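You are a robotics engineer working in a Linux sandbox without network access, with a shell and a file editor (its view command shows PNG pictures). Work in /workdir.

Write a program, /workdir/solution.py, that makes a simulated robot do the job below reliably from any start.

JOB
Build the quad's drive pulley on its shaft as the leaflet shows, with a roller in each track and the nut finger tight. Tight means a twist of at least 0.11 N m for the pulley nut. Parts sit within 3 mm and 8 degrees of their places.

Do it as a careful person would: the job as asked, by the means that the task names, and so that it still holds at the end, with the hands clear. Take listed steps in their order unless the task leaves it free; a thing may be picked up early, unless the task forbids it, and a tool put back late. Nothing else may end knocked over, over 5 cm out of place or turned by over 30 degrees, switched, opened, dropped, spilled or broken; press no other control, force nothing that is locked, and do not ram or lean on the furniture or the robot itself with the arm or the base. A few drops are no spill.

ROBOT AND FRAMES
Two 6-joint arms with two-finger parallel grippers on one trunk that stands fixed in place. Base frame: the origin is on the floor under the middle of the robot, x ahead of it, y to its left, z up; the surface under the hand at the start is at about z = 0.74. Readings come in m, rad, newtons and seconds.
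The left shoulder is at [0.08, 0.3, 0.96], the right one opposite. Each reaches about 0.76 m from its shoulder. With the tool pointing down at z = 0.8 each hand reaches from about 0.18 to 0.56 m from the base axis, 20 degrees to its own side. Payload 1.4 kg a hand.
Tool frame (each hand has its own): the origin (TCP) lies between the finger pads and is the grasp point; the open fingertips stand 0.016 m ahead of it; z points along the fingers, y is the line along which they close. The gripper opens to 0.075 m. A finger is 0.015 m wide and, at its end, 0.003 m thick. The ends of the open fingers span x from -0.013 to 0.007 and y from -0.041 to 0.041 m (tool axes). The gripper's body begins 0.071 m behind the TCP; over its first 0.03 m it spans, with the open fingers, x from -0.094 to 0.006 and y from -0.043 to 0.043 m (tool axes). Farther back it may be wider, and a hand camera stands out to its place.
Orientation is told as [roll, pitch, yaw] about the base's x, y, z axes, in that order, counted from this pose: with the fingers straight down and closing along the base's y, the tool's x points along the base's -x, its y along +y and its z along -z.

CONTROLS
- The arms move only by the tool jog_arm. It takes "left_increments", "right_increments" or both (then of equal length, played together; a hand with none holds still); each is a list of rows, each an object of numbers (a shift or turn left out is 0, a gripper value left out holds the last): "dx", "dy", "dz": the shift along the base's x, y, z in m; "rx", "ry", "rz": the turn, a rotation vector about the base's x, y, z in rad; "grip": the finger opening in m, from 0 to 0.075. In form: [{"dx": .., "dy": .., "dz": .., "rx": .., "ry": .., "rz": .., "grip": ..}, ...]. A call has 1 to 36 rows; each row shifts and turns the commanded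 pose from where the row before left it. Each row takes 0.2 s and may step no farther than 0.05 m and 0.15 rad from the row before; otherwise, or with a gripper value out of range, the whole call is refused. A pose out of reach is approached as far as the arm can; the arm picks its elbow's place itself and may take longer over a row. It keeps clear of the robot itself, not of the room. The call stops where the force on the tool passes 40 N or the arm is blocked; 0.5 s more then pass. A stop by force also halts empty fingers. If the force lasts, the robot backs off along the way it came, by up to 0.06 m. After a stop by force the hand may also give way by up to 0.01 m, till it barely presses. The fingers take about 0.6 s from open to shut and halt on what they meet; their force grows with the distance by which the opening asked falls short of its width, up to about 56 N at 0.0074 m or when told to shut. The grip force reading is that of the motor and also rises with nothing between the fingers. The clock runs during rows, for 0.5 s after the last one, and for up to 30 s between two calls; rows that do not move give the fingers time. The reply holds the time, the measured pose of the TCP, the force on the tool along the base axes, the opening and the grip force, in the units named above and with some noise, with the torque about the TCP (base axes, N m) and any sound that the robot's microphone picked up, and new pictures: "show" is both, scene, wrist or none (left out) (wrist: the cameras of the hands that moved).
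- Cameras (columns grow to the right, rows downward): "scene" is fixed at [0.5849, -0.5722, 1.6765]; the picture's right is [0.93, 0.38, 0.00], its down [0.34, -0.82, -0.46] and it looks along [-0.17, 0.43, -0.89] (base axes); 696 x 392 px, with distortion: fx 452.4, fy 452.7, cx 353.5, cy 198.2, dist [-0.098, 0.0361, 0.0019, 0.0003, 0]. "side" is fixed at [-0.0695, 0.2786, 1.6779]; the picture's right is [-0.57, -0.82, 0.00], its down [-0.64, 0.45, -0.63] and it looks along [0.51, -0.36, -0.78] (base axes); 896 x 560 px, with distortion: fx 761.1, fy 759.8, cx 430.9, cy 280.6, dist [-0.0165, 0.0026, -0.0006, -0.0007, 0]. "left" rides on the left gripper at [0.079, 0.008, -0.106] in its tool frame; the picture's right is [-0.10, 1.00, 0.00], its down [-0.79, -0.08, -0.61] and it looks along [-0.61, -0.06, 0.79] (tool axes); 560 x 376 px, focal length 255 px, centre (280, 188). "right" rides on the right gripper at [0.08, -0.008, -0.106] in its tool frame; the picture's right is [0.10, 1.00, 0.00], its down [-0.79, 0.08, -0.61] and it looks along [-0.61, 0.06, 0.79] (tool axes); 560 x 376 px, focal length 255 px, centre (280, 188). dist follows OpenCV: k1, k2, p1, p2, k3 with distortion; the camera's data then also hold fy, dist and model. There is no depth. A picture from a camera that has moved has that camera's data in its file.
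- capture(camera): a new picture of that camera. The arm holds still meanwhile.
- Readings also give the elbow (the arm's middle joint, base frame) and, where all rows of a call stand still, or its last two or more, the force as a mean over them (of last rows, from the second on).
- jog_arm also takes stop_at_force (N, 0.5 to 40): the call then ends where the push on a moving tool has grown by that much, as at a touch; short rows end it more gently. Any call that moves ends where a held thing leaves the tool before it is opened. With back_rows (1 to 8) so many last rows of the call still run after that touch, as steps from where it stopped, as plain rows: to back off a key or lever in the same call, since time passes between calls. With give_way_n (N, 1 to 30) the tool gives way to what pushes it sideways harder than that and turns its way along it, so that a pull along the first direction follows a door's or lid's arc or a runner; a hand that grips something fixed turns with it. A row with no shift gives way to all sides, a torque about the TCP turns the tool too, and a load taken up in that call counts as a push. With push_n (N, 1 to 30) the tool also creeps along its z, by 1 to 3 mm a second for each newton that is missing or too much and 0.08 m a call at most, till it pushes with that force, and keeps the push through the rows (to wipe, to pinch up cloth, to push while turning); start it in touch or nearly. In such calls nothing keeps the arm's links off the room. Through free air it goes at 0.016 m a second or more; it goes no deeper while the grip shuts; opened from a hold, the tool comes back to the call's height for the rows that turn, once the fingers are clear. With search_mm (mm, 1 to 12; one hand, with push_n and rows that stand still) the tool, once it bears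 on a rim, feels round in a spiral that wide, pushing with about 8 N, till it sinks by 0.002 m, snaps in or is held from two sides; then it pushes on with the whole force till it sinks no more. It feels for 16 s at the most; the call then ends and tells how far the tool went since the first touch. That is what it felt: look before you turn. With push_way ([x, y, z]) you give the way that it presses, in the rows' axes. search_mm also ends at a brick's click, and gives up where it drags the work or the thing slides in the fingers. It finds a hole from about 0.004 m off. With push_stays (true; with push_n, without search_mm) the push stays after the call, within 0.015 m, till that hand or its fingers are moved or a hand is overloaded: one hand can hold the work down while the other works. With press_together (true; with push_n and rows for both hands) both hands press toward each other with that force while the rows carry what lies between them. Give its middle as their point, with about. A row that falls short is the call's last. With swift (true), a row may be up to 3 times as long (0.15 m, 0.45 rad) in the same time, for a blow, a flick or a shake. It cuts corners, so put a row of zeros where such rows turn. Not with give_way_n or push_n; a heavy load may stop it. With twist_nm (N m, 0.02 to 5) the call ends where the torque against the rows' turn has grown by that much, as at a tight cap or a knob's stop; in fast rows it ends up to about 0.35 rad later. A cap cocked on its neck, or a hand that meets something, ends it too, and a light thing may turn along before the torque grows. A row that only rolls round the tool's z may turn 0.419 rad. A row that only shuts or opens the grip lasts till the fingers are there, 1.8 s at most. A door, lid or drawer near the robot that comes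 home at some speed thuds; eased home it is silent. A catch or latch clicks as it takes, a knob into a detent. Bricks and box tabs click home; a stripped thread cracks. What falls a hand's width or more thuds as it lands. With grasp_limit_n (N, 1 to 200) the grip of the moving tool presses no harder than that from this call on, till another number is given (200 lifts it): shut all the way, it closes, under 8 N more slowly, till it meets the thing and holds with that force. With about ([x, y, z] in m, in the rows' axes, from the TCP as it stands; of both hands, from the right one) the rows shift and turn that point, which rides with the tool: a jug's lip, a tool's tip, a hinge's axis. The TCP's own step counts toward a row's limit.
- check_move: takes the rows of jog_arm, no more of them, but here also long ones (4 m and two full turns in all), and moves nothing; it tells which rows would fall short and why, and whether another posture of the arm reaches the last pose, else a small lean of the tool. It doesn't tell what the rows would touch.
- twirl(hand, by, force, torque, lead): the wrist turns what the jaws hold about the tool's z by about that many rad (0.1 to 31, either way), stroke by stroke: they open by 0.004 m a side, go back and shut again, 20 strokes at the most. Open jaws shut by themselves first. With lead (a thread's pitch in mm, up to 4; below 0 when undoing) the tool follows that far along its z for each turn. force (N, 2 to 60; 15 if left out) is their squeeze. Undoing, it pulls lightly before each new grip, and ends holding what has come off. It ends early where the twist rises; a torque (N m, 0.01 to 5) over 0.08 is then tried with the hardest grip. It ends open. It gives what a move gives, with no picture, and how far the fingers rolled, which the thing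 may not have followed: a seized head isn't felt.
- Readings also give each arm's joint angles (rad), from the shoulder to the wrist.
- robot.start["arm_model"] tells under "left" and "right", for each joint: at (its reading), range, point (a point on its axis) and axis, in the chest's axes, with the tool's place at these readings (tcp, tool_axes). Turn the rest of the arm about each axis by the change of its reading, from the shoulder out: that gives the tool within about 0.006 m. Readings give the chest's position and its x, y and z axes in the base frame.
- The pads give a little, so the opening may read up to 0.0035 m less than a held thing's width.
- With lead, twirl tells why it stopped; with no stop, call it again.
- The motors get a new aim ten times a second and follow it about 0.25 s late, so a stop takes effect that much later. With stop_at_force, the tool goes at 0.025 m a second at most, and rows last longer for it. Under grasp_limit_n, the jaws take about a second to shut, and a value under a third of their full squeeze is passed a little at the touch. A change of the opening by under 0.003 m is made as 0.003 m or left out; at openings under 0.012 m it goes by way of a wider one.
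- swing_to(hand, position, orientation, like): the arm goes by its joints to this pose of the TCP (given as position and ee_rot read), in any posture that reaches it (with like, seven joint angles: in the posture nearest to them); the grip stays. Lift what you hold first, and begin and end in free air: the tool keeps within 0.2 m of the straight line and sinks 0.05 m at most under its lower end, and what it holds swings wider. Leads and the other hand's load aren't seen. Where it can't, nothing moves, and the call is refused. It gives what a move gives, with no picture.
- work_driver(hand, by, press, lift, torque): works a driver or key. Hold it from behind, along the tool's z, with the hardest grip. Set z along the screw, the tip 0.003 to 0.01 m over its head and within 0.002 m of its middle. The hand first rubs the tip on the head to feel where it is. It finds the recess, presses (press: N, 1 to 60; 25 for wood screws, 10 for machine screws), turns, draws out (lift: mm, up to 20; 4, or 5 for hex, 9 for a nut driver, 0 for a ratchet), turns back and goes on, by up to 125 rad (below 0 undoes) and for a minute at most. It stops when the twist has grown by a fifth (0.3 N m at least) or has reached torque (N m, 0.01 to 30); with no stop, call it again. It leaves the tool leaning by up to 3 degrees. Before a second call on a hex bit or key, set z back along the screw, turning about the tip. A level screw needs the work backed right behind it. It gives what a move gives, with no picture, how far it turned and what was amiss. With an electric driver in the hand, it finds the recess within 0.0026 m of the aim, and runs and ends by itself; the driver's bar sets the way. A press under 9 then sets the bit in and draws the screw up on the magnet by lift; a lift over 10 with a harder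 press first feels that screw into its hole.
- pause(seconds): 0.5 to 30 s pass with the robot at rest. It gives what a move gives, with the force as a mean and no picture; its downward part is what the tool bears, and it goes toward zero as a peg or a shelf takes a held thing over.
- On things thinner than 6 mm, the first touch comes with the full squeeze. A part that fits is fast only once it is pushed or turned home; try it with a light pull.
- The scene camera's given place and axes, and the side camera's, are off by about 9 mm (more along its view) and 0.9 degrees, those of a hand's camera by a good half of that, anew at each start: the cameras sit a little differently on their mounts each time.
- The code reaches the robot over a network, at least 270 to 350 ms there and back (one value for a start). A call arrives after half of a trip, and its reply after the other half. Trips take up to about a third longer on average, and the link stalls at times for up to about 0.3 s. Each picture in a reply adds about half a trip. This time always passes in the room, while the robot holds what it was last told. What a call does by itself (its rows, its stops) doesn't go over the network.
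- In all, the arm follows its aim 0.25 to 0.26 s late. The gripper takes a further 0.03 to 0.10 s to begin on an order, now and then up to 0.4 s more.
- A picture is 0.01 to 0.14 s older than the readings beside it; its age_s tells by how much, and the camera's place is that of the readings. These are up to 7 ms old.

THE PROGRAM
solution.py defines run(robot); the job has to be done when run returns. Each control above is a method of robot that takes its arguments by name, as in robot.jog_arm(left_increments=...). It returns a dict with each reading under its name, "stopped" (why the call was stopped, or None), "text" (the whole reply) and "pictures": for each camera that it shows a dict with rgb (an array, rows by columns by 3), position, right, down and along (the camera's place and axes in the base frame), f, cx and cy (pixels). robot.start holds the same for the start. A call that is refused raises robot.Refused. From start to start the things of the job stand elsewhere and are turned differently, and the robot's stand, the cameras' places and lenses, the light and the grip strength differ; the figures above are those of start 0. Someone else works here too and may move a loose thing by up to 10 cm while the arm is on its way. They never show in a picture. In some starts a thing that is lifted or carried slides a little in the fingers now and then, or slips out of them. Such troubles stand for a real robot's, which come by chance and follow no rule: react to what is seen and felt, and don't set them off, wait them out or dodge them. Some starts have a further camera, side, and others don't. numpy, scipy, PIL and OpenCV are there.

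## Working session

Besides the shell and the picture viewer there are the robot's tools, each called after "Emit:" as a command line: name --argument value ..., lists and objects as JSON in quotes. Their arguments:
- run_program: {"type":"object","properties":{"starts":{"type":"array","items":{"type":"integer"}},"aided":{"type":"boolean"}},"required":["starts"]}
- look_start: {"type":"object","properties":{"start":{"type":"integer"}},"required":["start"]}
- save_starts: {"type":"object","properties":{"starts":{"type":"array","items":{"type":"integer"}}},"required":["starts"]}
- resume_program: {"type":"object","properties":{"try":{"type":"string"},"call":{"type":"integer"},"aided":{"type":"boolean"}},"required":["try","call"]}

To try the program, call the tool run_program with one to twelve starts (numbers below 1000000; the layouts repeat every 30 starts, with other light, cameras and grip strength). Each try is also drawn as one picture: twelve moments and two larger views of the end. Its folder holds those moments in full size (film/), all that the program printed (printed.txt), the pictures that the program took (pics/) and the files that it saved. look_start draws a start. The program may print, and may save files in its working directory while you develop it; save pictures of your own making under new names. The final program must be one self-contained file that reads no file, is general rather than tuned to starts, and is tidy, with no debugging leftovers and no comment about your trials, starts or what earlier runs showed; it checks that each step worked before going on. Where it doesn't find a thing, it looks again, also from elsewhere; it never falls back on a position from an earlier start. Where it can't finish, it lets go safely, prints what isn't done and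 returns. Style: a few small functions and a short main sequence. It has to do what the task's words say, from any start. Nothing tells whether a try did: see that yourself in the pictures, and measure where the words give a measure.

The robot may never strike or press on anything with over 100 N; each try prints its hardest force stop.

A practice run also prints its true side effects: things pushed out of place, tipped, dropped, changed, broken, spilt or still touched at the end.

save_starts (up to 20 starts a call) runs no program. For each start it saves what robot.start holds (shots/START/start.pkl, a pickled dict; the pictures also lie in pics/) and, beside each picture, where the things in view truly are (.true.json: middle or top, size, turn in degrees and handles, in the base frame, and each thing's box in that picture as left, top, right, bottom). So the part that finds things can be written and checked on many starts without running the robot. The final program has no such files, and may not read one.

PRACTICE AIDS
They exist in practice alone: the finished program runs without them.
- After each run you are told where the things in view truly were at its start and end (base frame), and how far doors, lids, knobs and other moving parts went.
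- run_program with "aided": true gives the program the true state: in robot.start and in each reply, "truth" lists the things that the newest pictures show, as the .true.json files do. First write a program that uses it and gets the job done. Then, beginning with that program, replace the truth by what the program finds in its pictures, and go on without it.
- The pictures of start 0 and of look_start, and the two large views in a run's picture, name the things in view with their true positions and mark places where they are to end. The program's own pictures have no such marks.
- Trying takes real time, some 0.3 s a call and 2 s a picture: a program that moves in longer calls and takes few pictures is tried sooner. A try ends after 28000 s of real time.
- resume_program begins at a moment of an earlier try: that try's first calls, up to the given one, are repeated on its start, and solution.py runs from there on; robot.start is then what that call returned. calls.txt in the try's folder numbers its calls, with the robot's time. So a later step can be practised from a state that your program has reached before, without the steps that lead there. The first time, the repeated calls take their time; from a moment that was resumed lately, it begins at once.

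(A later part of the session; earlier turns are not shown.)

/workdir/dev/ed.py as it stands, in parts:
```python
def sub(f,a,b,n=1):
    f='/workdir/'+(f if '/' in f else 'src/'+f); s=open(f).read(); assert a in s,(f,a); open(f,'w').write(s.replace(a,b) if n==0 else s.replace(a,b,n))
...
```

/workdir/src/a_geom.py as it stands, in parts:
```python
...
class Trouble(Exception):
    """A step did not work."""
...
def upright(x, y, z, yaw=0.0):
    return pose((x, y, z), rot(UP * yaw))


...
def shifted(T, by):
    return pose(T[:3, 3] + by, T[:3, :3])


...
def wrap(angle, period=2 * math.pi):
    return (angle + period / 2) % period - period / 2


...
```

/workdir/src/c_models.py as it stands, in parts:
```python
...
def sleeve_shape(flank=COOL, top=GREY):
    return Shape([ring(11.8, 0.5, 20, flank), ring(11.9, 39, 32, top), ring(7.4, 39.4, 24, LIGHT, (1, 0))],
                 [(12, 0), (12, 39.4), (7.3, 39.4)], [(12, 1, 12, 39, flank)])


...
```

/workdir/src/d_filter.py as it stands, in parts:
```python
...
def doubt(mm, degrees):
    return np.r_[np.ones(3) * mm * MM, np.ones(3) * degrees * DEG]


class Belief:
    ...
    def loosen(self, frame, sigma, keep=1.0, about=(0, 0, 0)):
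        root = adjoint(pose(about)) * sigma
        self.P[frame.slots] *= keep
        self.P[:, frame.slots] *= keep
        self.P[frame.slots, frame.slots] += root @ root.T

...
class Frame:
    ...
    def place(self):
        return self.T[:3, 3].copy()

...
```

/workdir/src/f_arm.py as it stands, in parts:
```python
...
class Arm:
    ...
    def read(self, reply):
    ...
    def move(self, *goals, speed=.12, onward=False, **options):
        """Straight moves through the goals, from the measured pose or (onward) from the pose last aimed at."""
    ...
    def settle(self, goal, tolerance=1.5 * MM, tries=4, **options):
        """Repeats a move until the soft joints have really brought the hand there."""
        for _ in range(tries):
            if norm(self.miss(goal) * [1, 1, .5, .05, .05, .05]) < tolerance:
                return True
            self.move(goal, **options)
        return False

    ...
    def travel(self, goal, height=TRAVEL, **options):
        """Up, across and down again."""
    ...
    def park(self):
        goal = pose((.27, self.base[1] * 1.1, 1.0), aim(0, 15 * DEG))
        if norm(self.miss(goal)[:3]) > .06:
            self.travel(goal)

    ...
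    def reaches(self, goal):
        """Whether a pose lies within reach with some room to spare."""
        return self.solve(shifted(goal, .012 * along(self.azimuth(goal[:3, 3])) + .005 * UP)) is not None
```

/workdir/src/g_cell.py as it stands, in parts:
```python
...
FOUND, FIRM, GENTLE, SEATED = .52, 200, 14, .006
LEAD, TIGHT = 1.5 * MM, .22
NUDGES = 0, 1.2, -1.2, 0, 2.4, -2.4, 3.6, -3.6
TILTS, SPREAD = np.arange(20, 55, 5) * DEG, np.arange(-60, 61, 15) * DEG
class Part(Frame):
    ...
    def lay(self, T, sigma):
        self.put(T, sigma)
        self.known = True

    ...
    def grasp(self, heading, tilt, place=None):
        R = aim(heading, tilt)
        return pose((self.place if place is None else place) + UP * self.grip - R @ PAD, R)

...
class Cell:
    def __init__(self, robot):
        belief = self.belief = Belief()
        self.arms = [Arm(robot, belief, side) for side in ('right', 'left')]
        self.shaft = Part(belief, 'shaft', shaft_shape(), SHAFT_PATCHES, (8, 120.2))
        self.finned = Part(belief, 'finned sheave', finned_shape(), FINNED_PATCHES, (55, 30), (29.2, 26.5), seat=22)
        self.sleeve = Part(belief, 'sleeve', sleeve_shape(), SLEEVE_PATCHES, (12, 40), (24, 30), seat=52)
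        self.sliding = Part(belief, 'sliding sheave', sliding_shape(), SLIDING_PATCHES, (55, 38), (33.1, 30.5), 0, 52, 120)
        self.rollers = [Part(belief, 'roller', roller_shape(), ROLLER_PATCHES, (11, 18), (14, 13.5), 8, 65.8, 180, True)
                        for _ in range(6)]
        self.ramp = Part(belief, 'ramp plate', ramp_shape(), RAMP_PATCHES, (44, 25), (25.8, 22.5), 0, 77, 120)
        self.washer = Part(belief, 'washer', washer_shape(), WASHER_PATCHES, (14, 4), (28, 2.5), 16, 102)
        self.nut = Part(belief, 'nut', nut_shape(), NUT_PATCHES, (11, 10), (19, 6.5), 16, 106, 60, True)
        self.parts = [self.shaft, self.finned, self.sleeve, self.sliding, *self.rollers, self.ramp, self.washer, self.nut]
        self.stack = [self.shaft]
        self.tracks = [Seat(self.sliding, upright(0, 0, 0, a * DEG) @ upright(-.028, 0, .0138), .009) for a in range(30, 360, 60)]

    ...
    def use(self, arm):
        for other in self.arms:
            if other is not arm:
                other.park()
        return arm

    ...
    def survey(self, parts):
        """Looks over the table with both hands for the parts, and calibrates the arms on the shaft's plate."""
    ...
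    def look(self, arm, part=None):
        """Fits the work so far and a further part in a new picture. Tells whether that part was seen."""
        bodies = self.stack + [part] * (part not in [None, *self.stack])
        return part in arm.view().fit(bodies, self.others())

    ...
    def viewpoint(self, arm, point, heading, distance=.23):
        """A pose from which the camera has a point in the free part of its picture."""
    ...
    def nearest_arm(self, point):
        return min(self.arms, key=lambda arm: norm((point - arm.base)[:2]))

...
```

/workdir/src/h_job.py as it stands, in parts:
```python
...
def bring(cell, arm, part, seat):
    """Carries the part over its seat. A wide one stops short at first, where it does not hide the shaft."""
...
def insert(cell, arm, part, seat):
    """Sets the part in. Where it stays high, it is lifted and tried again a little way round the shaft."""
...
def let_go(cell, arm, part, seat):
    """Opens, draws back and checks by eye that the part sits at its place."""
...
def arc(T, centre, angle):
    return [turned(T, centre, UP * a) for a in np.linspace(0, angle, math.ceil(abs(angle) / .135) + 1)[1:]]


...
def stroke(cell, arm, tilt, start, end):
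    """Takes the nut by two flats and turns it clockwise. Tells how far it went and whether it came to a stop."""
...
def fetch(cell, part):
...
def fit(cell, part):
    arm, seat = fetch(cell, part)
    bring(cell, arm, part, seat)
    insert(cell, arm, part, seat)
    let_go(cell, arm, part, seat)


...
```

```bash
cd /workdir && cat src/h_job.py; cat dev/mk dev/debug.py dev/rs dev/lc dev/vs; cat solution.py | tail -40
```

```text
# ---------------------------------------------------------------- handling

def inspect(cell, part):
    """Looks at a loose part from above and finds it anew, since it may have been moved."""
    for _ in range(3):
        believed = part.place
        arm = cell.use(cell.nearest_arm(believed))
        arm.travel(cell.viewpoint(arm, believed + UP * part.height / 2, arm.azimuth(believed)))
        view = arm.view()
        score, place = cell.search(view, part, believed)
        if score < UNSEEN + .1:
            break
        posture = view.best_posture(part.shape, part.postures(place), cell.others(part))
        part.lay(posture, doubt((6, 6, 3 if part.rest else .3), (.3, .3, 3)))
        if score > FOUND and part in view.fit(cell.stack + [part], cell.others()):
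            return
    part.known = False
    raise Trouble(f'the {part.name} is not in sight')


def take(cell, arm, part, tilt, heading):
    opening = min(OPEN, part.width + (.016 if part.flats else .022))
    part.hang(part.T @ upright(0, 0, 0, heading + part.skew(heading) - part.yaw))
    cell.belief.loosen(part, doubt(.5, 0))
    for height, tolerance in ((.04, 3 * MM), (.012, 1.5 * MM), (0, .8 * MM)):
        arm.travel(shifted(part.grasp(heading, tilt), UP * (height + .003)), grip=opening)
        if not cell.look(arm, part):
            raise Trouble(f'the {part.name} has been moved')
        heading = part.yaw if part.flats else heading
    arm.settle(part.grasp(heading, tilt), .8 * MM)
    arm.jog(rest=3, grip=0, grasp_limit_n=GENTLE if part in cell.rollers else FIRM)
    if abs(arm.gap - part.width + .001) > .003:
        raise Trouble(f'the fingers missed the {part.name}')
    aside = apply(inv(arm.hand.T), part.place + UP * part.grip)[1]
    part.hang(shifted(part.T, -aside * arm.hand.T[:3, 1]), arm.hand)
    arm.move(shifted(arm.hand.T, .03 * UP), speed=.06)
    watch(cell, arm, part)


def watch(cell, arm, part):
    """Sees how the part sits in the fingers, where it may slide, and where the shaft is."""
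    cell.belief.loosen(part, doubt((.2, .2, 1), part.radius / .06), about=UP * part.grip)
    view = arm.view()
    if part in cell.rollers:
        view.fit(cell.stack, cell.others())
    elif part not in view.fit(cell.stack + [part], cell.others()):
        cell.belief.loosen(part, doubt((1.5, 1.5, 3), 5), about=UP * part.grip)
        if not view.fit([part], cell.others()):
            raise Trouble(f'the {part.name} is not in the hand')


def bring(cell, arm, part, seat):
    """Carries the part over its seat. A wide one stops short at first, where it does not hide the shaft."""
    over = part.carried(seat, max(.028 + seat.entry, TABLE + cell.shaft.height + .02 - seat.place[2]))
    if part.radius > .04:
        side = np.sign(arm.azimuth(part.place) - arm.azimuth(seat.place))
        over = turned(over, arm.base, UP * side * .19)
    arm.travel(over, over[2, 3])
    cell.belief.loosen(arm.hand, doubt(1, .2))
    line_up(cell, arm, part, seat, (.026, .018))


def line_up(cell, arm, part, seat, rises):
    for rise in rises:
        watch(cell, arm, part)
        arm.move(part.carried(seat, seat.entry + rise), speed=.08)


def wriggle(arm, goal, count):
    """Shakes the hand along a cross, wider with each try. The cross lies nearer, as a pressing arm spreads."""
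    size, heading = min(.003 + .002 * count, .009), arm.hand.yaw + count * 45 * DEG
    middle = shifted(goal, -.003 * along(arm.azimuth(goal[:3, 3])))
    corners = [shifted(middle, size * along(heading + a * DEG)) for a in (0, 180, 90, 270)]
    arm.move(*corners[:2], middle, *corners[2:], middle, speed=.015, onward=True)


def lower(cell, arm, part, seat, rise=None, shakes=5):
    """Lets the part down until it rests, and wriggles it where it sticks. Tells how far above its seat it stays."""
    if rise is None:
        line_up(cell, arm, part, seat, (.011, .006))
        rise = seat.entry + .003
        arm.move(part.carried(seat, rise), speed=.03)
    stalls = []
    while True:
        rise, before = rise - .005, part.place[2] - seat.place[2]
        goal, guided = part.carried(seat, rise), part.height > .028 and rise < seat.entry - .012
        arm.move(goal, speed=.03, onward=True, **({'grasp_limit_n': GENTLE} if guided else {}))
        height = part.place[2] - seat.place[2]
        if height - rise > .007 and before - height < .002:
            count = sum(stall < height + .004 for stall in stalls)
            if height < SEATED or count == shakes:
                arm.move(part.carried(seat, height - .002), onward=True)
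                return height
            wriggle(arm, goal, count)
            stalls.append(height)
            rise += .005


def tuck(cell, arm, part, seat):
    """Dips one side of a small part in first, moves that side against what it meets, and levels the part."""
    if part in cell.rollers:
        path = seat.varied(4, dip=(17, 0, 0)), seat.varied(-7, dip=(17, 0, 0)), seat.varied(-7), seat.varied(-5)
    else:
        out = along(arm.azimuth(seat.place) - seat.yaw)
        dip = 12 * np.cross(UP, out)
        path = seat.varied(0, -4.5 * out, dip), seat.varied(0, -2 * out, dip), seat.varied(0, -2 * out), seat.varied(0, -2 * out)
    height = lower(cell, arm, part, path[0], shakes=0)
    arm.move(part.carried(path[1], height - .004), part.carried(path[2], height - .006), speed=.025, onward=True)
    return lower(cell, arm, part, path[3], height - .004, shakes=5 * (part is cell.washer))


def catch_thread(cell, arm, nut, seat):
    """Sets the nut on the shaft's end, turns it a little, and tries it with a light pull."""
    height = tuck(cell, arm, nut, seat)
    arm.move(*arc(nut.carried(seat, height - .005), seat.place, seat.sweep * DEG), onward=True)
    seat, height = seat.varied(seat.sweep), nut.place[2] - seat.place[2]
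    arm.move(nut.carried(seat, height + .012), speed=.03, onward=True)
    if nut.place[2] - seat.place[2] > height + .003:
        return seat.entry
    arm.move(nut.carried(seat, height), onward=True)
    return 0.0


def insert(cell, arm, part, seat):
    """Sets the part in. Where it stays high, it is lifted and tried again a little way round the shaft."""
    method = catch_thread if part is cell.nut else tuck if part.height < .02 else lower
    for nudge in NUDGES:
        height = method(cell, arm, part, seat.varied(nudge))
        cell.jostle(4 if part in cell.rollers else 1.5)
        if height < SEATED:
            return
        cell.belief.loosen(part, doubt((1, 1, 1.5), 3), about=UP * part.grip)
        arm.move(shifted(arm.hand.T, UP * (seat.entry + .024 - height)), speed=.05, onward=True)
    raise Trouble(f'the {part.name} sticks')


def let_go(cell, arm, part, seat):
    """Opens, draws back and checks by eye that the part sits at its place."""
    heading = arm.hand.yaw
    rise = part.place[2] - seat.place[2] if part is cell.nut else 0
    part.put(seat.T @ upright(0, 0, rise, wrap(part.yaw - seat.yaw)), doubt((.4, .4, .9), (.2, .2, 2)), seat.parent)
    arm.jog(rest=2, grip=part.width + (.007 if part in cell.rollers else .014))
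    arm.travel(cell.viewpoint(arm, seat.place + UP * part.height, heading, .18))
    if part is cell.sleeve:
        part.shape = sleeve_shape(ANY, ANY)
    if part in cell.rollers:
        cell.belief.loosen(part, doubt((2, 0, 0), 0))
    if not cell.look(arm, part) or part.place[2] - seat.place[2] > rise + .004:
        raise Trouble(f'the {part.name} does not sit at its place')
    if part in cell.rollers:
        cell.tracks.remove(seat)
    else:
        cell.stack.append(part)


def arc(T, centre, angle):
    return [turned(T, centre, UP * a) for a in np.linspace(0, angle, math.ceil(abs(angle) / .135) + 1)[1:]]


def turn_sheave(cell, arm, angle):
    """Pinches the sliding sheave's rim between two ribs and turns it on the shaft."""
    sheave, centre = cell.sliding, cell.shaft.place
    heading = arm.azimuth(centre) - angle / 2
    side = max((heading - 90 * DEG, heading + 90 * DEG), key=lambda a: abs(wrap(a - sheave.yaw, sheave.period)))
    for tilt in TILTS[1:]:
        pinch = sheave.grasp(heading, tilt, sheave.place + .0475 * along(side) + .004 * UP)
        if all(cell.workable(arm, T, None, -1) for T in (pinch, turned(pinch, centre, UP * angle))):
            break
    offset = inv(sheave.T) @ pinch
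    cell.use(arm).travel(shifted(pinch, .025 * UP), grip=.016)
    cell.look(arm)
    arm.move(shifted(sheave.T @ offset, .008 * UP))
    arm.settle(sheave.T @ offset)
    arm.jog(rest=3, grip=0, grasp_limit_n=FIRM)
    start = arm.hand.yaw
    arm.move(*arc(arm.hand.T, cell.shaft.place, angle))
    sheave.local = sheave.local @ upright(0, 0, 0, wrap(arm.hand.yaw - start))
    cell.belief.loosen(sheave, doubt((.2, .2, 0), (0, 0, 3)))
    arm.jog(rest=2, grip=.014)
    arm.travel(cell.viewpoint(arm, sheave.place + UP * sheave.height, arm.azimuth(centre), .18))
    if not cell.look(arm, sheave):
        raise Trouble('the sliding sheave is not in sight')


def stroke(cell, arm, tilt, start, end):
    """Takes the nut by two flats and turns it clockwise. Tells how far it went and whether it came to a stop."""
    nut = cell.nut
    heading = start + wrap(nut.yaw - start - 10 * DEG, nut.period) + 10 * DEG
    arm.move(*arc(shifted(arm.hand.T, .002 * UP), nut.place, heading - arm.hand.yaw), speed=.2)
    cell.look(arm, nut)
    grasp = nut.grasp(heading, tilt, nut.place + .001 * UP)
    arm.settle(grasp, 1 * MM)
    arm.jog(rest=3, grip=0, grasp_limit_n=25)
    if abs(arm.gap - nut.width + .001) > .0035:
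        raise Trouble('the fingers missed the nut')
    heading = arm.hand.yaw
    reply = arm.move(*arc(arm.hand.T, nut.place, end - heading), speed=.1, twist_nm=TIGHT)
    angle = wrap(heading - arm.hand.yaw)
    arm.jog(rest=2, grip=.033)
    nut.hang(upright(*nut.place - UP * LEAD * angle / (2 * math.pi), heading - angle), cell.shaft)
    cell.belief.loosen(nut, doubt((0, 0, .2), (0, 0, 3)))
    return angle, bool(reply['stopped'])


def tighten(cell):
    """Runs the nut down the thread until it lies on the washer and resists the twist."""
    nut, arm = cell.nut, cell.use(cell.nearest_arm(cell.shaft.place))
    azimuth = arm.azimuth(nut.place)
    for half, tilt in itertools.product((60 * DEG, 30 * DEG), TILTS[1:5]):
        if all(arm.reaches(nut.grasp(azimuth + a, tilt)) for a in (-half - 5 * DEG, 0, half + 10 * DEG)):
            break
    arm.travel(shifted(nut.grasp(azimuth, tilt), .025 * UP), grip=.033)
    cell.look(arm, nut)
    arm.move(nut.grasp(azimuth, tilt))
    for _ in range(120):
        angle, stopped = stroke(cell, arm, tilt, azimuth + half - 30 * DEG, azimuth - half)
        if stopped and angle < 15 * DEG and nut.place[2] - cell.shaft.place[2] < nut.seat + .003:
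            return
    raise Trouble('the nut is not tight')


def fetch(cell, part):
    inspect(cell, part)
    for _ in range(4):
        seats = cell.seats(part)
        way = cell.plan(part, seats)
        if way:
            arm, tilt, heading, seat = way
            take(cell, cell.use(arm), part, tilt, heading)
            return arm, seat
        arm = cell.nearest_arm(part.place)
        wanted = arm.azimuth(cell.shaft.place) + part.skew(arm.azimuth(part.place))
        turn_sheave(cell, arm, np.clip(min((wrap(wanted - seat.yaw) for seat in seats), key=abs), -80 * DEG, 80 * DEG))
    raise Trouble(f'the {part.name} is out of reach')


def fit(cell, part):
    arm, seat = fetch(cell, part)
    bring(cell, arm, part, seat)
    insert(cell, arm, part, seat)
    let_go(cell, arm, part, seat)


def run(robot):
    cell = Cell(robot)
    cell.survey([cell.finned, cell.sleeve, cell.sliding, cell.rollers[0], cell.ramp, cell.washer, cell.nut])
    tray = cell.rollers[0].T
    for part in cell.parts[1:-1]:
        if part in cell.rollers:
            part.lay(tray, doubt(20, 0))
        fit(cell, part)
#!/bin/bash
cd /workdir; if [ "$1" = final ]; then cat src/*.py > solution.py; else cat src/*.py dev/debug.py $1 > solution.py; fi; python -m py_compile solution.py; wc -l solution.py


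# ======== development only
import sys, traceback, pickle, io
np.set_printoptions(suppress=True,linewidth=200,precision=1,floatmode='fixed')
LOG=open('log.txt','w',buffering=1); DBG=dict(n=0,cell=None,truth=[],calls=0)
def log(*a): print(*a,file=LOG)
def V(v): return '['+' '.join(f'{x:.1f}' for x in v)+']'
def who():
    f=sys._getframe(2); out=[]
    while f and f.f_code.co_name not in('run','_run'):
        if f.f_code.co_name not in('jog','move','_move','_jog','view','look','_fit','retry','_view','fit','fetch','_fitp','_read','insist','attempt'): out.append(f.f_code.co_name)
        f=f.f_back
    return '/'.join(out[:2][::-1])
_rd=Arm.read
def _read(self,r): _rd(self,r); DBG['calls']+=DBG['cell'] is not None
Arm.read=_read
_j=Arm.jog
def _jog(self,steps=(),*a,**k):
    r=_j(self,steps,*a,**k); c=DBG['cell']; step=np.sum(steps,0) if len(steps) else np.zeros(6); DBG['reply']=r
    if r.get('pictures'): DBG['rgb']=r['pictures'][self.side]['rgb']; DBG['truth']=r.get('truth') or []
    if 'show' in k and not step.any(): return r
    lag=step_between(self.aimed,self.chain.forward(self.chain.angles)[0])/doubt(1,1); held=[p for p in c.parts if p.parent is self.hand] if c else []
    extra=''.join(f' {p.name[:4]}{V((p.place-c.shaft.place)*1000)} {lean(p.T)/DEG:.1f}' for p in held)
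    snd=[l for l in r['text'].split('\n') if any(w in l.lower() for w in('sound','thud','click','crack','heard','felt','search'))]
    log(f"{DBG['calls']} {r['time']:.0f}s {self.side[0]} {who()} d{V(step[:3]*1000)}{f'rz{step[5]/DEG:.0f}' if abs(step[5])>.05 else ''} lag{V(lag)} Fz{self.force[2]:.0f} Tz{r[self.side+'_ft_torque'][2]:.2f} g{self.gap*1000:.1f}/{r[self.side+'_gripper_force']:.0f}{extra}",r['stopped'] or '',*snd)
    return r
Arm.jog=_jog
_f=View.fit
def _fit(self,bodies,others=(),**k):
    seen=_f(self,bodies,others,**k); DBG['n']+=1; rgb=DBG['rgb']; sc=2; c=DBG['cell']
    im=cv2.resize(np.ascontiguousarray(rgb[:290,:,::-1]),None,fx=sc,fy=sc,interpolation=cv2.INTER_CUBIC); out=[]
    for b in bodies:
        oth=[x for x in others if x is not b]; o=Outline(self,b.shape,b.T,oth); name=getattr(b,'name','fingers')
        for p in o.uv: cv2.circle(im,tuple((((p+.5)*sc-.5)*16).astype(int)),13,(0,0,255) if b in seen else(255,0,255),-1,cv2.LINE_AA,4)
        if b in c.stack and b not in seen and b is not bodies[-1]: continue
        s=f"{name[:3]}{'' if b in seen else '(NO)'} {self.rate(b.shape,b.T,oth):.2f}"
        if name!='fingers' and (b is bodies[-1] or b is c.sliding and c.ramp not in c.stack or b is c.shaft):
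            if b is not c.shaft and (b not in c.stack or b is bodies[-1]): s+=f' {V((b.place-(c.shaft.place if b.parent else 0))*1000)} l{lean(b.T)/DEG:.1f}'
            if b.period: s+=f' y{b.yaw/DEG:.1f}'
            mid=apply(b.T,UP*b.height/2); t=[t for t in DBG['truth'] if name in t['name']]
            if b is c.shaft: s+=V(b.place[:2]*1000)
            elif t: t=min(t,key=lambda t:norm(mid-t['centre'])); s+=f" err{V((mid-t['centre'])*1000)} t{t['tilt']}"+(f" y{t['yaw']}" if b.period else '')
        out.append(s)
    if 'take' in who() or 'watch' in who() or 'let_go' in who(): pickle.dump(dict(who=who(),png=cv2.imencode('.png',rgb)[1],cam=self.camera.T,f=self.focal,c=self.centre,free=np.packbits(self.free),table=[a.table_colour for a in c.arms if a.camera is self.camera][0],name=bodies[-1].name,T=bodies[-1].T,all=[(b.name,b.T) for b in others],truth=DBG['truth']),open(f"d{DBG['n']:03d}.pkl",'wb'))
    cv2.putText(im,f"{DBG['n']} {who()}",(sc*150,sc*12),0,.6,(0,255,255),2); cv2.imwrite(f"v{DBG['n']:03d}.jpg",im,[1,88])
    log(f"  v{DBG['n']} c{DBG['calls']} {who()}:",' | '.join(out)); return seen
View.fit=_fit
_ci=Cell.__init__
def _init(self,robot): _ci(self,robot); DBG['cell']=self
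Cell.__init__=_init
_pl=Cell.plan
def _plan(self,part,*a,**k):
    r=_pl(self,part,*a,**k); log('PLAN',part.name,V(part.place*1000),*([r[0].side,V(np.array([r[1],r[2],wrap(r[3].yaw-part.skew(r[2]))])/DEG)] if r else ['none'])); return r
Cell.plan=_plan
_ti=Trouble.__init__
def _tinit(self,*a): Exception.__init__(self,*a); log('TROUBLE',*a,who())
Trouble.__init__=_tinit
class _P(pickle.Pickler):
    def persistent_id(s,o):
        if o is DBG['cell'].arms[0].robot: return 'robot'
        if isinstance(o,type) and globals().get(o.__name__) is o: return o.__name__
def save(tag):
    with open(f"cell_{DBG['calls']}.pkl",'wb') as f: _P(f).dump(DBG['cell'])
    log('SAVED',tag,DBG['calls'])
def restore(robot,path):
    class U(pickle.Unpickler):
        def persistent_load(s,p): return robot if p=='robot' else globals()[p]
    DBG['cell']=U(open('/workdir/runs/'+path,'rb')).load(); DBG['calls']=int(path.split('_')[-1][:-4]); c=DBG['cell']
    for p in c.parts: p.shape=globals()[p.name.split()[0]+'_shape'](*[ANY,ANY]*(p is c.sleeve and p in c.stack))
    for a in c.arms: a.fingers.shape=None
    return c
_ft=fit
def _fitp(cell,part,*a): save(part.name); return _ft(cell,part,*a)
fit=_fitp
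_r=run
def run(robot):
    try: _r(robot); save('end')
    except Exception: log(traceback.format_exc()); print(traceback.format_exc().split('\n')[-2])
#!/bin/bash
# rs run tag [extra] : build a resume program
cd /workdir; d=$(basename runs/$1_*); n=$(grep "SAVED $2" runs/$d/log.txt | sed -n "${4:-1}p" | awk '{print $NF}')
(echo "RES='$d/cell_$n.pkl'; FIRST=$3"; cat ${5:-dev/res.py}) > tmp/extra.py; dev/mk tmp/extra.py; echo $d $n; sed -n "${n}p" runs/$d/calls.txt
#!/bin/bash
# lc RUN from to(lines) : compact log
f=$(ls -d /workdir/runs/$1*)/log.txt
sed -n "/$2/,\$p" $f | grep -v '^    \|Traceback\|^  File' | sed -E 's/_r\///; s/insert\///; s/^([0-9]+) [0-9]+s /\1 /; s/lag\[([^ ]*) ([^ ]*) ([^ ]*) [^]]*\]/L[\1 \2 \3]/; s/ (fin|sle) -?[0-9.]+ \|//g; s/ Tz-?0.0[0-9]//; s/-0\.0\b/0/g; s/\b0\.0\b/0/g' | sed -n "${3:-1,60}p" | cut -c1-200
#!/usr/bin/env python
import sys,glob,cv2
sys.path.insert(0,'/workdir/dev'); import sheet
d=glob.glob('/workdir/runs/'+sys.argv[1])[0]; crop=eval(sys.argv[2]); cols=int(sys.argv[3]); sc=float(sys.argv[4]); ims=[]
for n in sys.argv[5:]:
    im=cv2.imread(f'{d}/v{int(n):03d}.jpg')
    if crop: im=im[crop[1]*2:crop[3]*2,crop[0]*2:crop[2]*2].copy()
    im=cv2.resize(im,None,fx=sc,fy=sc,interpolation=cv2.INTER_AREA if sc<1 else cv2.INTER_CUBIC); cv2.putText(im,n,(3,im.shape[0]-5),0,.6,(0,255,255),2); ims.append(im)
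sheet.sheet(ims,cols)
import numpy as np
def run(robot):
    p=np.array(robot.start['left_position']); y0=robot.start['left_ee_rot'][2]
    def go(d,n):
        out=[]
        for k in range(n):
            r=robot.jog_arm(left_increments=[{'rz':np.radians(d)},{},{},{}],about=[.004,-.004,0]); out.append(f"{np.degrees(r['left_ee_rot'][2]-y0):.1f}:{r['left_ft_torque'][2]:.2f}/{r['left_finger_gap']*1000:.1f}")
        r=robot.jog_arm(left_increments=[{}],show='wrist'); print(d,*out,[(t['centre'],t['yaw']) for t in r['truth'] if 'nut' in t['name']])
    go(1,12); go(-1,20); go(1,20)
```

Emit:
resume_program --try "031_start4" --call 761 --aided true

```text
start 4: the program ran to its end; ended at 1334 s after 55 calls; force stops 0; side effects: cv nut is still touched; picture: runs/032_start4/film.png
truly, at the start (base frame, m): finned sheave middle [0.341, 0.144, 0.755], turned 167.0 degrees; pulley sleeve middle [0.581, 0.346, 0.76], turned 115.0 degrees; sliding sheave middle [0.614, 0.235, 0.759], turned -114.0 degrees; roller weight middle [0.455, -0.031, 0.757], turned 0.0 degrees; roller weight middle [0.455, -0.075, 0.757], turned 0.0 degrees; roller weight middle [0.455, -0.119, 0.757], turned 0.0 degrees; roller weight middle [0.499, -0.031, 0.757], turned 0.0 degrees; roller weight middle [0.499, -0.075, 0.757], turned 0.0 degrees; roller weight middle [0.499, -0.119, 0.757], turned 0.0 degrees; ramp plate middle [0.642, -0.013, 0.752], turned -32.0 degrees; pulley washer middle [0.468, -0.197, 0.758], turned -90.0 degrees; pulley nut middle [0.468, -0.253, 0.761], turned -90.0 degrees
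truly, at the end (base frame, m): finned sheave middle [0.498, 0.1, 0.777], turned 167.0 degrees; pulley sleeve middle [0.498, 0.1, 0.812], turned 120.0 degrees; sliding sheave middle [0.498, 0.1, 0.811], turned 162.0 degrees; roller weight middle [0.503, 0.074, 0.815], turned 102.0 degrees; roller weight middle [0.478, 0.082, 0.815], turned -139.0 degrees; roller weight middle [0.493, 0.125, 0.815], turned -78.0 degrees; roller weight middle [0.522, 0.092, 0.815], turned -19.0 degrees; roller weight middle [0.518, 0.117, 0.815], turned -138.0 degrees; roller weight middle [0.473, 0.108, 0.815], turned 162.0 degrees; ramp plate middle [0.498, 0.1, 0.83], turned 41.0 degrees; pulley washer middle [0.499, 0.101, 0.845], turned -57.0 degrees; pulley nut middle [0.498, 0.1, 0.852], turned -5.0 degrees; pulley leaflet middle [0.837, 0.322, 0.873], turned -87.0 degrees
1 0.2:-0.07/18.2 0.8:-0.10/18.2 1.5:-0.17/18.2 2.3:-0.20/18.2 3.3:-0.19/18.2 4.4:-0.18/18.2 5.5:-0.18/18.2 6.4:-0.21/18.2 7.5:-0.23/18.2 8.5:-0.19/18.2 9.9:-0.17/18.2 10.6:-0.16/18.2 [([0.498, 0.1, 0.852], -5.0)]
-1 10.4:-0.08/18.2 10.2:0.02/18.2 9.8:0.12/18.2 9.2:0.10/18.2 8.1:0.21/18.2 7.3:0.21/18.2 6.3:0.21/18.2 5.3:0.23/18.2 4.2:0.19/18.2 3.4:0.21/18.2 2.2:0.24/18.2 1.1:0.17/18.5 0.4:0.17/18.5 -0.3:0.27/18.5 -1.1:0.27/18.5 -1.9:0.38/18.5 -2.8:0.38/18.5 -3.8:0.37/18.8 -5.0:0.22/18.8 -6.0:0.27/19.1 [([0.498, 0.1, 0.852], -14.0)]
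1 -6.1:0.26/19.1 -5.7:0.12/19.1 -4.7:0.11/18.8 -3.9:0.14/18.8 -2.5:0.08/18.5 -1.7:0.10/18.5 -1.2:-0.01/18.5 -0.8:-0.03/18.5 0.0:-0.10/18.2 0.8:-0.17/18.2 1.5:-0.18/18.2 2.2:-0.17/18.2 3.4:-0.22/18.2 4.2:-0.20/18.2 5.3:-0.18/18.2 6.6:-0.23/18.2 7.1:-0.16/18.2 8.3:-0.23/18.2 9.5:-0.18/18.2 10.5:-0.21/18.2 [([0.498, 0.1, 0.852], -5.0)]
```

```bash
cd /workdir && cat > solution.py <<'E'
import numpy as np
def run(robot):
    p=np.array(robot.start['left_position']); y0=robot.start['left_ee_rot'][2]
    r=robot.jog_arm(left_increments=[{'grip':0},{},{}],grasp_limit_n=200,show='wrist'); print([t for t in r['truth'] if 'nut' in t['name']])
    def go(d,n):
        out=[]
        for k in range(n):
            r=robot.jog_arm(left_increments=[{'rz':np.radians(d)},{},{},{}],about=[.004,-.004,0]); out.append(f"{np.degrees(r['left_ee_rot'][2]-y0):.1f}:{r['left_ft_torque'][2]:.2f}/{r['left_finger_gap']*1000:.1f}")
            if 'crack' in r['text']: print('CRACK')
        r=robot.jog_arm(left_increments=[{}],show='wrist'); print(d,*out,[(t['centre'],t['yaw']) for t in r['truth'] if 'nut' in t['name']])
    go(-1.5,12); go(1.5,10); go(1.5,10); go(3,10); go(-3,20)
E
grep -n "nut" runs/031_start4/log.txt | sed -n '1,200p' | grep -n "err" | sed -E 's/.*(v[0-9]+ c[0-9]+).*(nut.*)/\1 \2/' | sed -n '14,30p'
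```

```text
v14 c635 nut 0.19 [-0.5 -0.5 119.0] l0.1 y18.1 err[-3.4 3.5 0.8] t0 y-73.0
v15 c644 nut 0.21 [-0.4 -0.5 118.4] l0.0 y-84.7 err[-3.6 3.6 1.2] t0 y-175.0
v16 c651 nut 0.21 [-0.5 -0.5 117.8] l0.0 y-83.4 err[-3.7 3.8 1.6] t0 y66.0
v17 c657 nut 0.21 [-0.5 -0.4 117.2] l0.0 y-84.6 err[-3.8 3.9 1.0] t0 y-55.0
v18 c665 nut 0.25 [-0.5 -0.4 116.6] l0.0 y-84.1 err[-3.9 4.0 1.4] t0 y-175.0
v19 c672 nut 0.23 [-0.5 -0.4 116.0] l0.0 y-84.1 err[-3.9 4.0 0.8] t0 y66.0
v20 c679 nut 0.25 [-0.5 -0.4 115.4] l0.0 y-84.9 err[-3.9 4.1 1.2] t0 y-55.0
v21 c685 nut 0.24 [-0.5 -0.4 114.8] l0.0 y-84.0 err[-3.9 4.1 0.6] t0 y-175.0
v22 c692 nut 0.24 [-0.5 -0.4 114.2] l0.0 y-84.1 err[-4.0 4.1 1.0] t0 y65.0
v23 c699 nut 0.23 [-0.6 -0.4 113.6] l0.0 y-85.0 err[-4.0 4.1 1.4] t0 y-56.0
v24 c704 nut 0.23 [-0.6 -0.4 113.0] l0.0 y-84.4 err[-4.0 4.1 0.8] t0 y-175.0
v25 c711 nut 0.20 [-0.6 -0.4 112.5] l0.0 y-85.3 err[-4.0 4.2 1.3] t0 y65.0
v26 c717 nut 0.20 [-0.6 -0.4 111.9] l0.0 y-84.0 err[-4.1 4.2 0.7] t0 y-55.0
v27 c725 nut 0.23 [-0.6 -0.4 111.6] l0.0 y-84.6 err[-4.1 4.2 1.4] t0 y-175.0
v28 c733 nut 0.15 [-0.6 -0.3 111.0] l0.0 y-84.4 err[-4.1 4.2 1.8] t0 y65.0
v29 c740 nut(NO) 0.09 [-0.6 -0.3 110.5] l0.0 y-83.7 err[-4.1 4.2 1.3] t0 y-55.0
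v30 c749 nut 0.08 [-0.6 -0.3 110.7] l0.0 y-84.2 err[-4.1 4.2 2.5] t0 y-175.0
```

Emit:
resume_program --try "031_start4" --call 761 --aided true

```text
start 4: the program ran to its end; ended at 1354 s after 68 calls; force stops 0; side effects: cv nut is still touched; picture: runs/033_start4/film.png
truly, at the start (base frame, m): finned sheave middle [0.341, 0.144, 0.755], turned 167.0 degrees; pulley sleeve middle [0.581, 0.346, 0.76], turned 115.0 degrees; sliding sheave middle [0.614, 0.235, 0.759], turned -114.0 degrees; roller weight middle [0.455, -0.031, 0.757], turned 0.0 degrees; roller weight middle [0.455, -0.075, 0.757], turned 0.0 degrees; roller weight middle [0.455, -0.119, 0.757], turned 0.0 degrees; roller weight middle [0.499, -0.031, 0.757], turned 0.0 degrees; roller weight middle [0.499, -0.075, 0.757], turned 0.0 degrees; roller weight middle [0.499, -0.119, 0.757], turned 0.0 degrees; ramp plate middle [0.642, -0.013, 0.752], turned -32.0 degrees; pulley washer middle [0.468, -0.197, 0.758], turned -90.0 degrees; pulley nut middle [0.468, -0.253, 0.761], turned -90.0 degrees
truly, at the end (base frame, m): finned sheave middle [0.498, 0.1, 0.777], turned 167.0 degrees; sliding sheave middle [0.498, 0.1, 0.811], turned 162.0 degrees; ramp plate middle [0.498, 0.1, 0.83], turned 41.0 degrees; pulley washer middle [0.499, 0.101, 0.845], turned -57.0 degrees; pulley nut middle [0.498, 0.1, 0.852], turned -14.0 degrees; pulley leaflet middle [0.837, 0.322, 0.873], turned -87.0 degrees
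[{'name': 'pulley nut', 'centre': [0.498, 0.1, 0.852], 'size': [0.019, 0.022, 0.01], 'yaw': -14.0, 'tilt': 0, 'foot_top_z': [0.847, 0.857]}]
-1.5 -0.1:0.30/18.2 -0.3:0.47/18.2 -0.9:0.61/18.2 -1.6:0.73/18.2 -2.7:0.86/18.2 -4.0:0.80/18.5 -5.4:0.80/18.8 -7.0:0.70/19.1 -8.8:0.71/19.1 -10.5:0.68/19.5 -12.0:0.66/19.5 -14.0:0.65/19.8 [([0.498, 0.1, 0.852], -14.0)]
1.5 -14.1:0.36/19.8 -14.0:0.18/19.8 -13.3:0.04/19.8 -12.0:0.03/19.5 -10.2:0.10/19.5 -8.0:0.17/19.1 -6.8:0.18/18.8 -4.7:0.26/18.5 -2.9:0.29/18.2 -2.1:0.23/18.2 [([0.498, 0.1, 0.852], -14.0)]
1.5 -1.3:0.10/18.2 -0.3:-0.02/17.8 0.5:-0.16/17.8 1.5:-0.20/17.8 3.1:-0.16/17.8 4.5:-0.20/17.8 6.1:-0.24/17.8 7.5:-0.21/17.8 9.1:-0.17/17.8 10.8:-0.20/17.8 [([0.498, 0.1, 0.852], -4.0)]
3 13.8:-0.14/17.8 17.0:-0.16/17.8 20.0:-0.16/17.8 23.2:-0.12/17.8 26.6:-0.15/17.8 29.4:-0.06/17.8 32.3:-0.05/17.8 35.5:-0.06/17.8 38.7:-0.07/17.8 41.6:-0.08/17.8 [([0.498, 0.1, 0.852], 27.0)]
-3 39.7:0.07/17.8 36.6:0.07/17.8 33.4:0.07/17.8 30.4:0.06/17.8 27.5:0.10/17.8 24.5:0.10/17.8 21.5:0.08/17.8 18.5:0.10/17.8 15.9:0.14/17.8 12.9:0.16/17.8 9.9:0.20/17.8 7.0:0.14/17.8 4.1:0.15/17.8 1.0:0.21/17.8 -0.4:0.37/17.8 -2.1:0.63/18.2 -4.3:0.73/18.2 -6.8:0.78/18.8 -10.2:0.69/18.8 -14.0:0.70/19.1 [([0.498, 0.1, 0.852], -14.0)]
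```

```bash
cd /workdir && cat dev/ed.py && cat > tmp/e1.py <<'E'
from ed import *
sub('src/g_cell.py',"LEAD, TIGHT = 1.5 * MM, .22","LEAD, TIGHT = 1.75 * MM, .3")
sub('src/g_cell.py',"(25.8, 22.5), 0, 77, 120)","(25.8, 22.5), 0, 77.5, 120)")
sub('src/g_cell.py',"(28, 2.5), 16, 102)","(28, 2.5), 16, 102.6)")
sub('src/g_cell.py',"(19, 6.5), 16, 106, 60, True)","(19, 6.5), 16, 106.8, 60, True)")
sub('src/h_job.py',"""height + .012), speed=.03, onward=True)
    if nut.place[2] - seat.place[2] > height + .003:""","""height + .016), speed=.03, onward=True)
    if nut.place[2] - seat.place[2] > height + .004:""")
s=open('src/h_job.py').read()
a=s.index('def let_go'); b=s.index('def arc')
s=s[:a]+'''def let_go(cell, arm, part, seat):
    """Opens, draws back and checks by eye that the part sits at its place."""
    heading = arm.hand.yaw
    rise = seat.entry - .003 if part is cell.nut else 0
    part.put(seat.T @ upright(0, 0, rise, wrap(part.yaw - seat.yaw)), doubt((.4, .4, .9), (.2, .2, 2)), seat.parent)
    arm.jog(rest=2, grip=part.width + (.007 if part in cell.rollers else .014))
    if part is cell.nut:
        return
    arm.travel(cell.viewpoint(arm, seat.place + UP * part.height, heading, .18))
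    if part is cell.sleeve:
        part.shape = sleeve_shape(ANY, ANY)
    if part in cell.rollers:
        cell.belief.loosen(part, doubt((2, 0, 0), 0))
    if not cell.look(arm, part) or part.place[2] - seat.place[2] > .004:
        raise Trouble(f'the {part.name} does not sit at its place')
    if part in cell.rollers:
        cell.tracks.remove(seat)
    else:
        cell.stack.append(part)


'''+s[b:]
a=s.index('def stroke'); b=s.index('def fetch')
s=s[:a]+'''def stroke(cell, arm, tilt, start, end):
    """Takes the nut by two flats and turns it clockwise. Tells how far it went and whether it came to a stop."""
    nut = cell.nut
    heading = start + wrap(nut.yaw - start - 10 * DEG, nut.period) + 10 * DEG
    arm.move(*arc(shifted(arm.hand.T, .002 * UP), nut.place, heading - arm.hand.yaw), speed=.2)
    cell.look(arm)
    arm.settle(nut.grasp(heading, tilt), 1 * MM)
    arm.jog(rest=3, grip=0, grasp_limit_n=FIRM)
    if abs(arm.gap - nut.width) > .004:
        raise Trouble('the fingers missed the nut')
    heading = arm.hand.yaw
    reply = arm.move(*arc(arm.hand.T, nut.place, end - heading), speed=.1, twist_nm=TIGHT)
    angle = wrap(heading - arm.hand.yaw)
    arm.jog(rest=2, grip=.033)
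    height = max(nut.seat, nut.local[2, 3] - LEAD * angle / (2 * math.pi))
    nut.local = upright(0, 0, height, heading - angle - cell.shaft.yaw)
    return angle, bool(reply['stopped'])


def tighten(cell):
    """Runs the nut down the thread until it lies on the washer and twice resists the twist."""
    nut, arm = cell.nut, cell.use(cell.nearest_arm(cell.shaft.place))
    azimuth = arm.azimuth(nut.place)
    for half, tilt in itertools.product((60 * DEG, 30 * DEG), TILTS[1:5]):
        if all(arm.reaches(nut.grasp(azimuth + a, tilt)) for a in (-half - 5 * DEG, 0, half + 10 * DEG)):
            break
    arm.travel(shifted(nut.grasp(azimuth, tilt), .025 * UP), grip=.033)
    cell.look(arm)
    arm.move(nut.grasp(azimuth, tilt))
    stops = 0
    for _ in range(int(10 * math.pi / half)):
        angle, stopped = stroke(cell, arm, tilt, azimuth + half - 30 * DEG, azimuth - half)
        stops = stops + 1 if stopped and angle < 20 * DEG else int(stopped)
        if stops >= 2 and nut.local[2, 3] < nut.seat + .003:
            return
    raise Trouble('the nut is not tight')


'''+s[b:]
a=s.index('def fit(')
s=s[:a]+'''def fit(cell, part):
    for attempt in range(3):
        try:
            arm, seat = fetch(cell, part)
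            break
        except Trouble:
            if attempt == 2 or part.parent:
                raise
            for arm in cell.arms:
                arm.jog(rest=2, grip=min(OPEN, max(arm.gap, part.width + .016)))
            if not part.known:
                cell.survey([part])
    bring(cell, arm, part, seat)
    insert(cell, arm, part, seat)
    let_go(cell, arm, part, seat)


def run(robot):
    cell = Cell(robot)
    cell.survey([cell.finned, cell.sleeve, cell.sliding, cell.rollers[0], cell.ramp, cell.washer, cell.nut])
    tray = cell.rollers[0].T
    for part in cell.parts[1:]:
        if part in cell.rollers:
            part.lay(tray, doubt(20, 0))
        fit(cell, part)
    tighten(cell)
    for arm in cell.arms:
        arm.park()
'''
open('src/h_job.py','w').write(s)
E
PYTHONPATH=dev python tmp/e1.py; dev/mk; nproc
```

```text
def sub(f,a,b,n=1):
    f='/workdir/'+(f if '/' in f else 'src/'+f); s=open(f).read(); assert a in s,(f,a); open(f,'w').write(s.replace(a,b) if n==0 else s.replace(a,b,n))
def between(f,a,b,new):
    f='/workdir/'+(f if '/' in f else 'src/'+f); s=open(f).read(); i=s.index(a); j=s.index(b,i) if b else len(s); open(f,'w').write(s[:i]+new+s[j:])
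1212 solution.py
2
```

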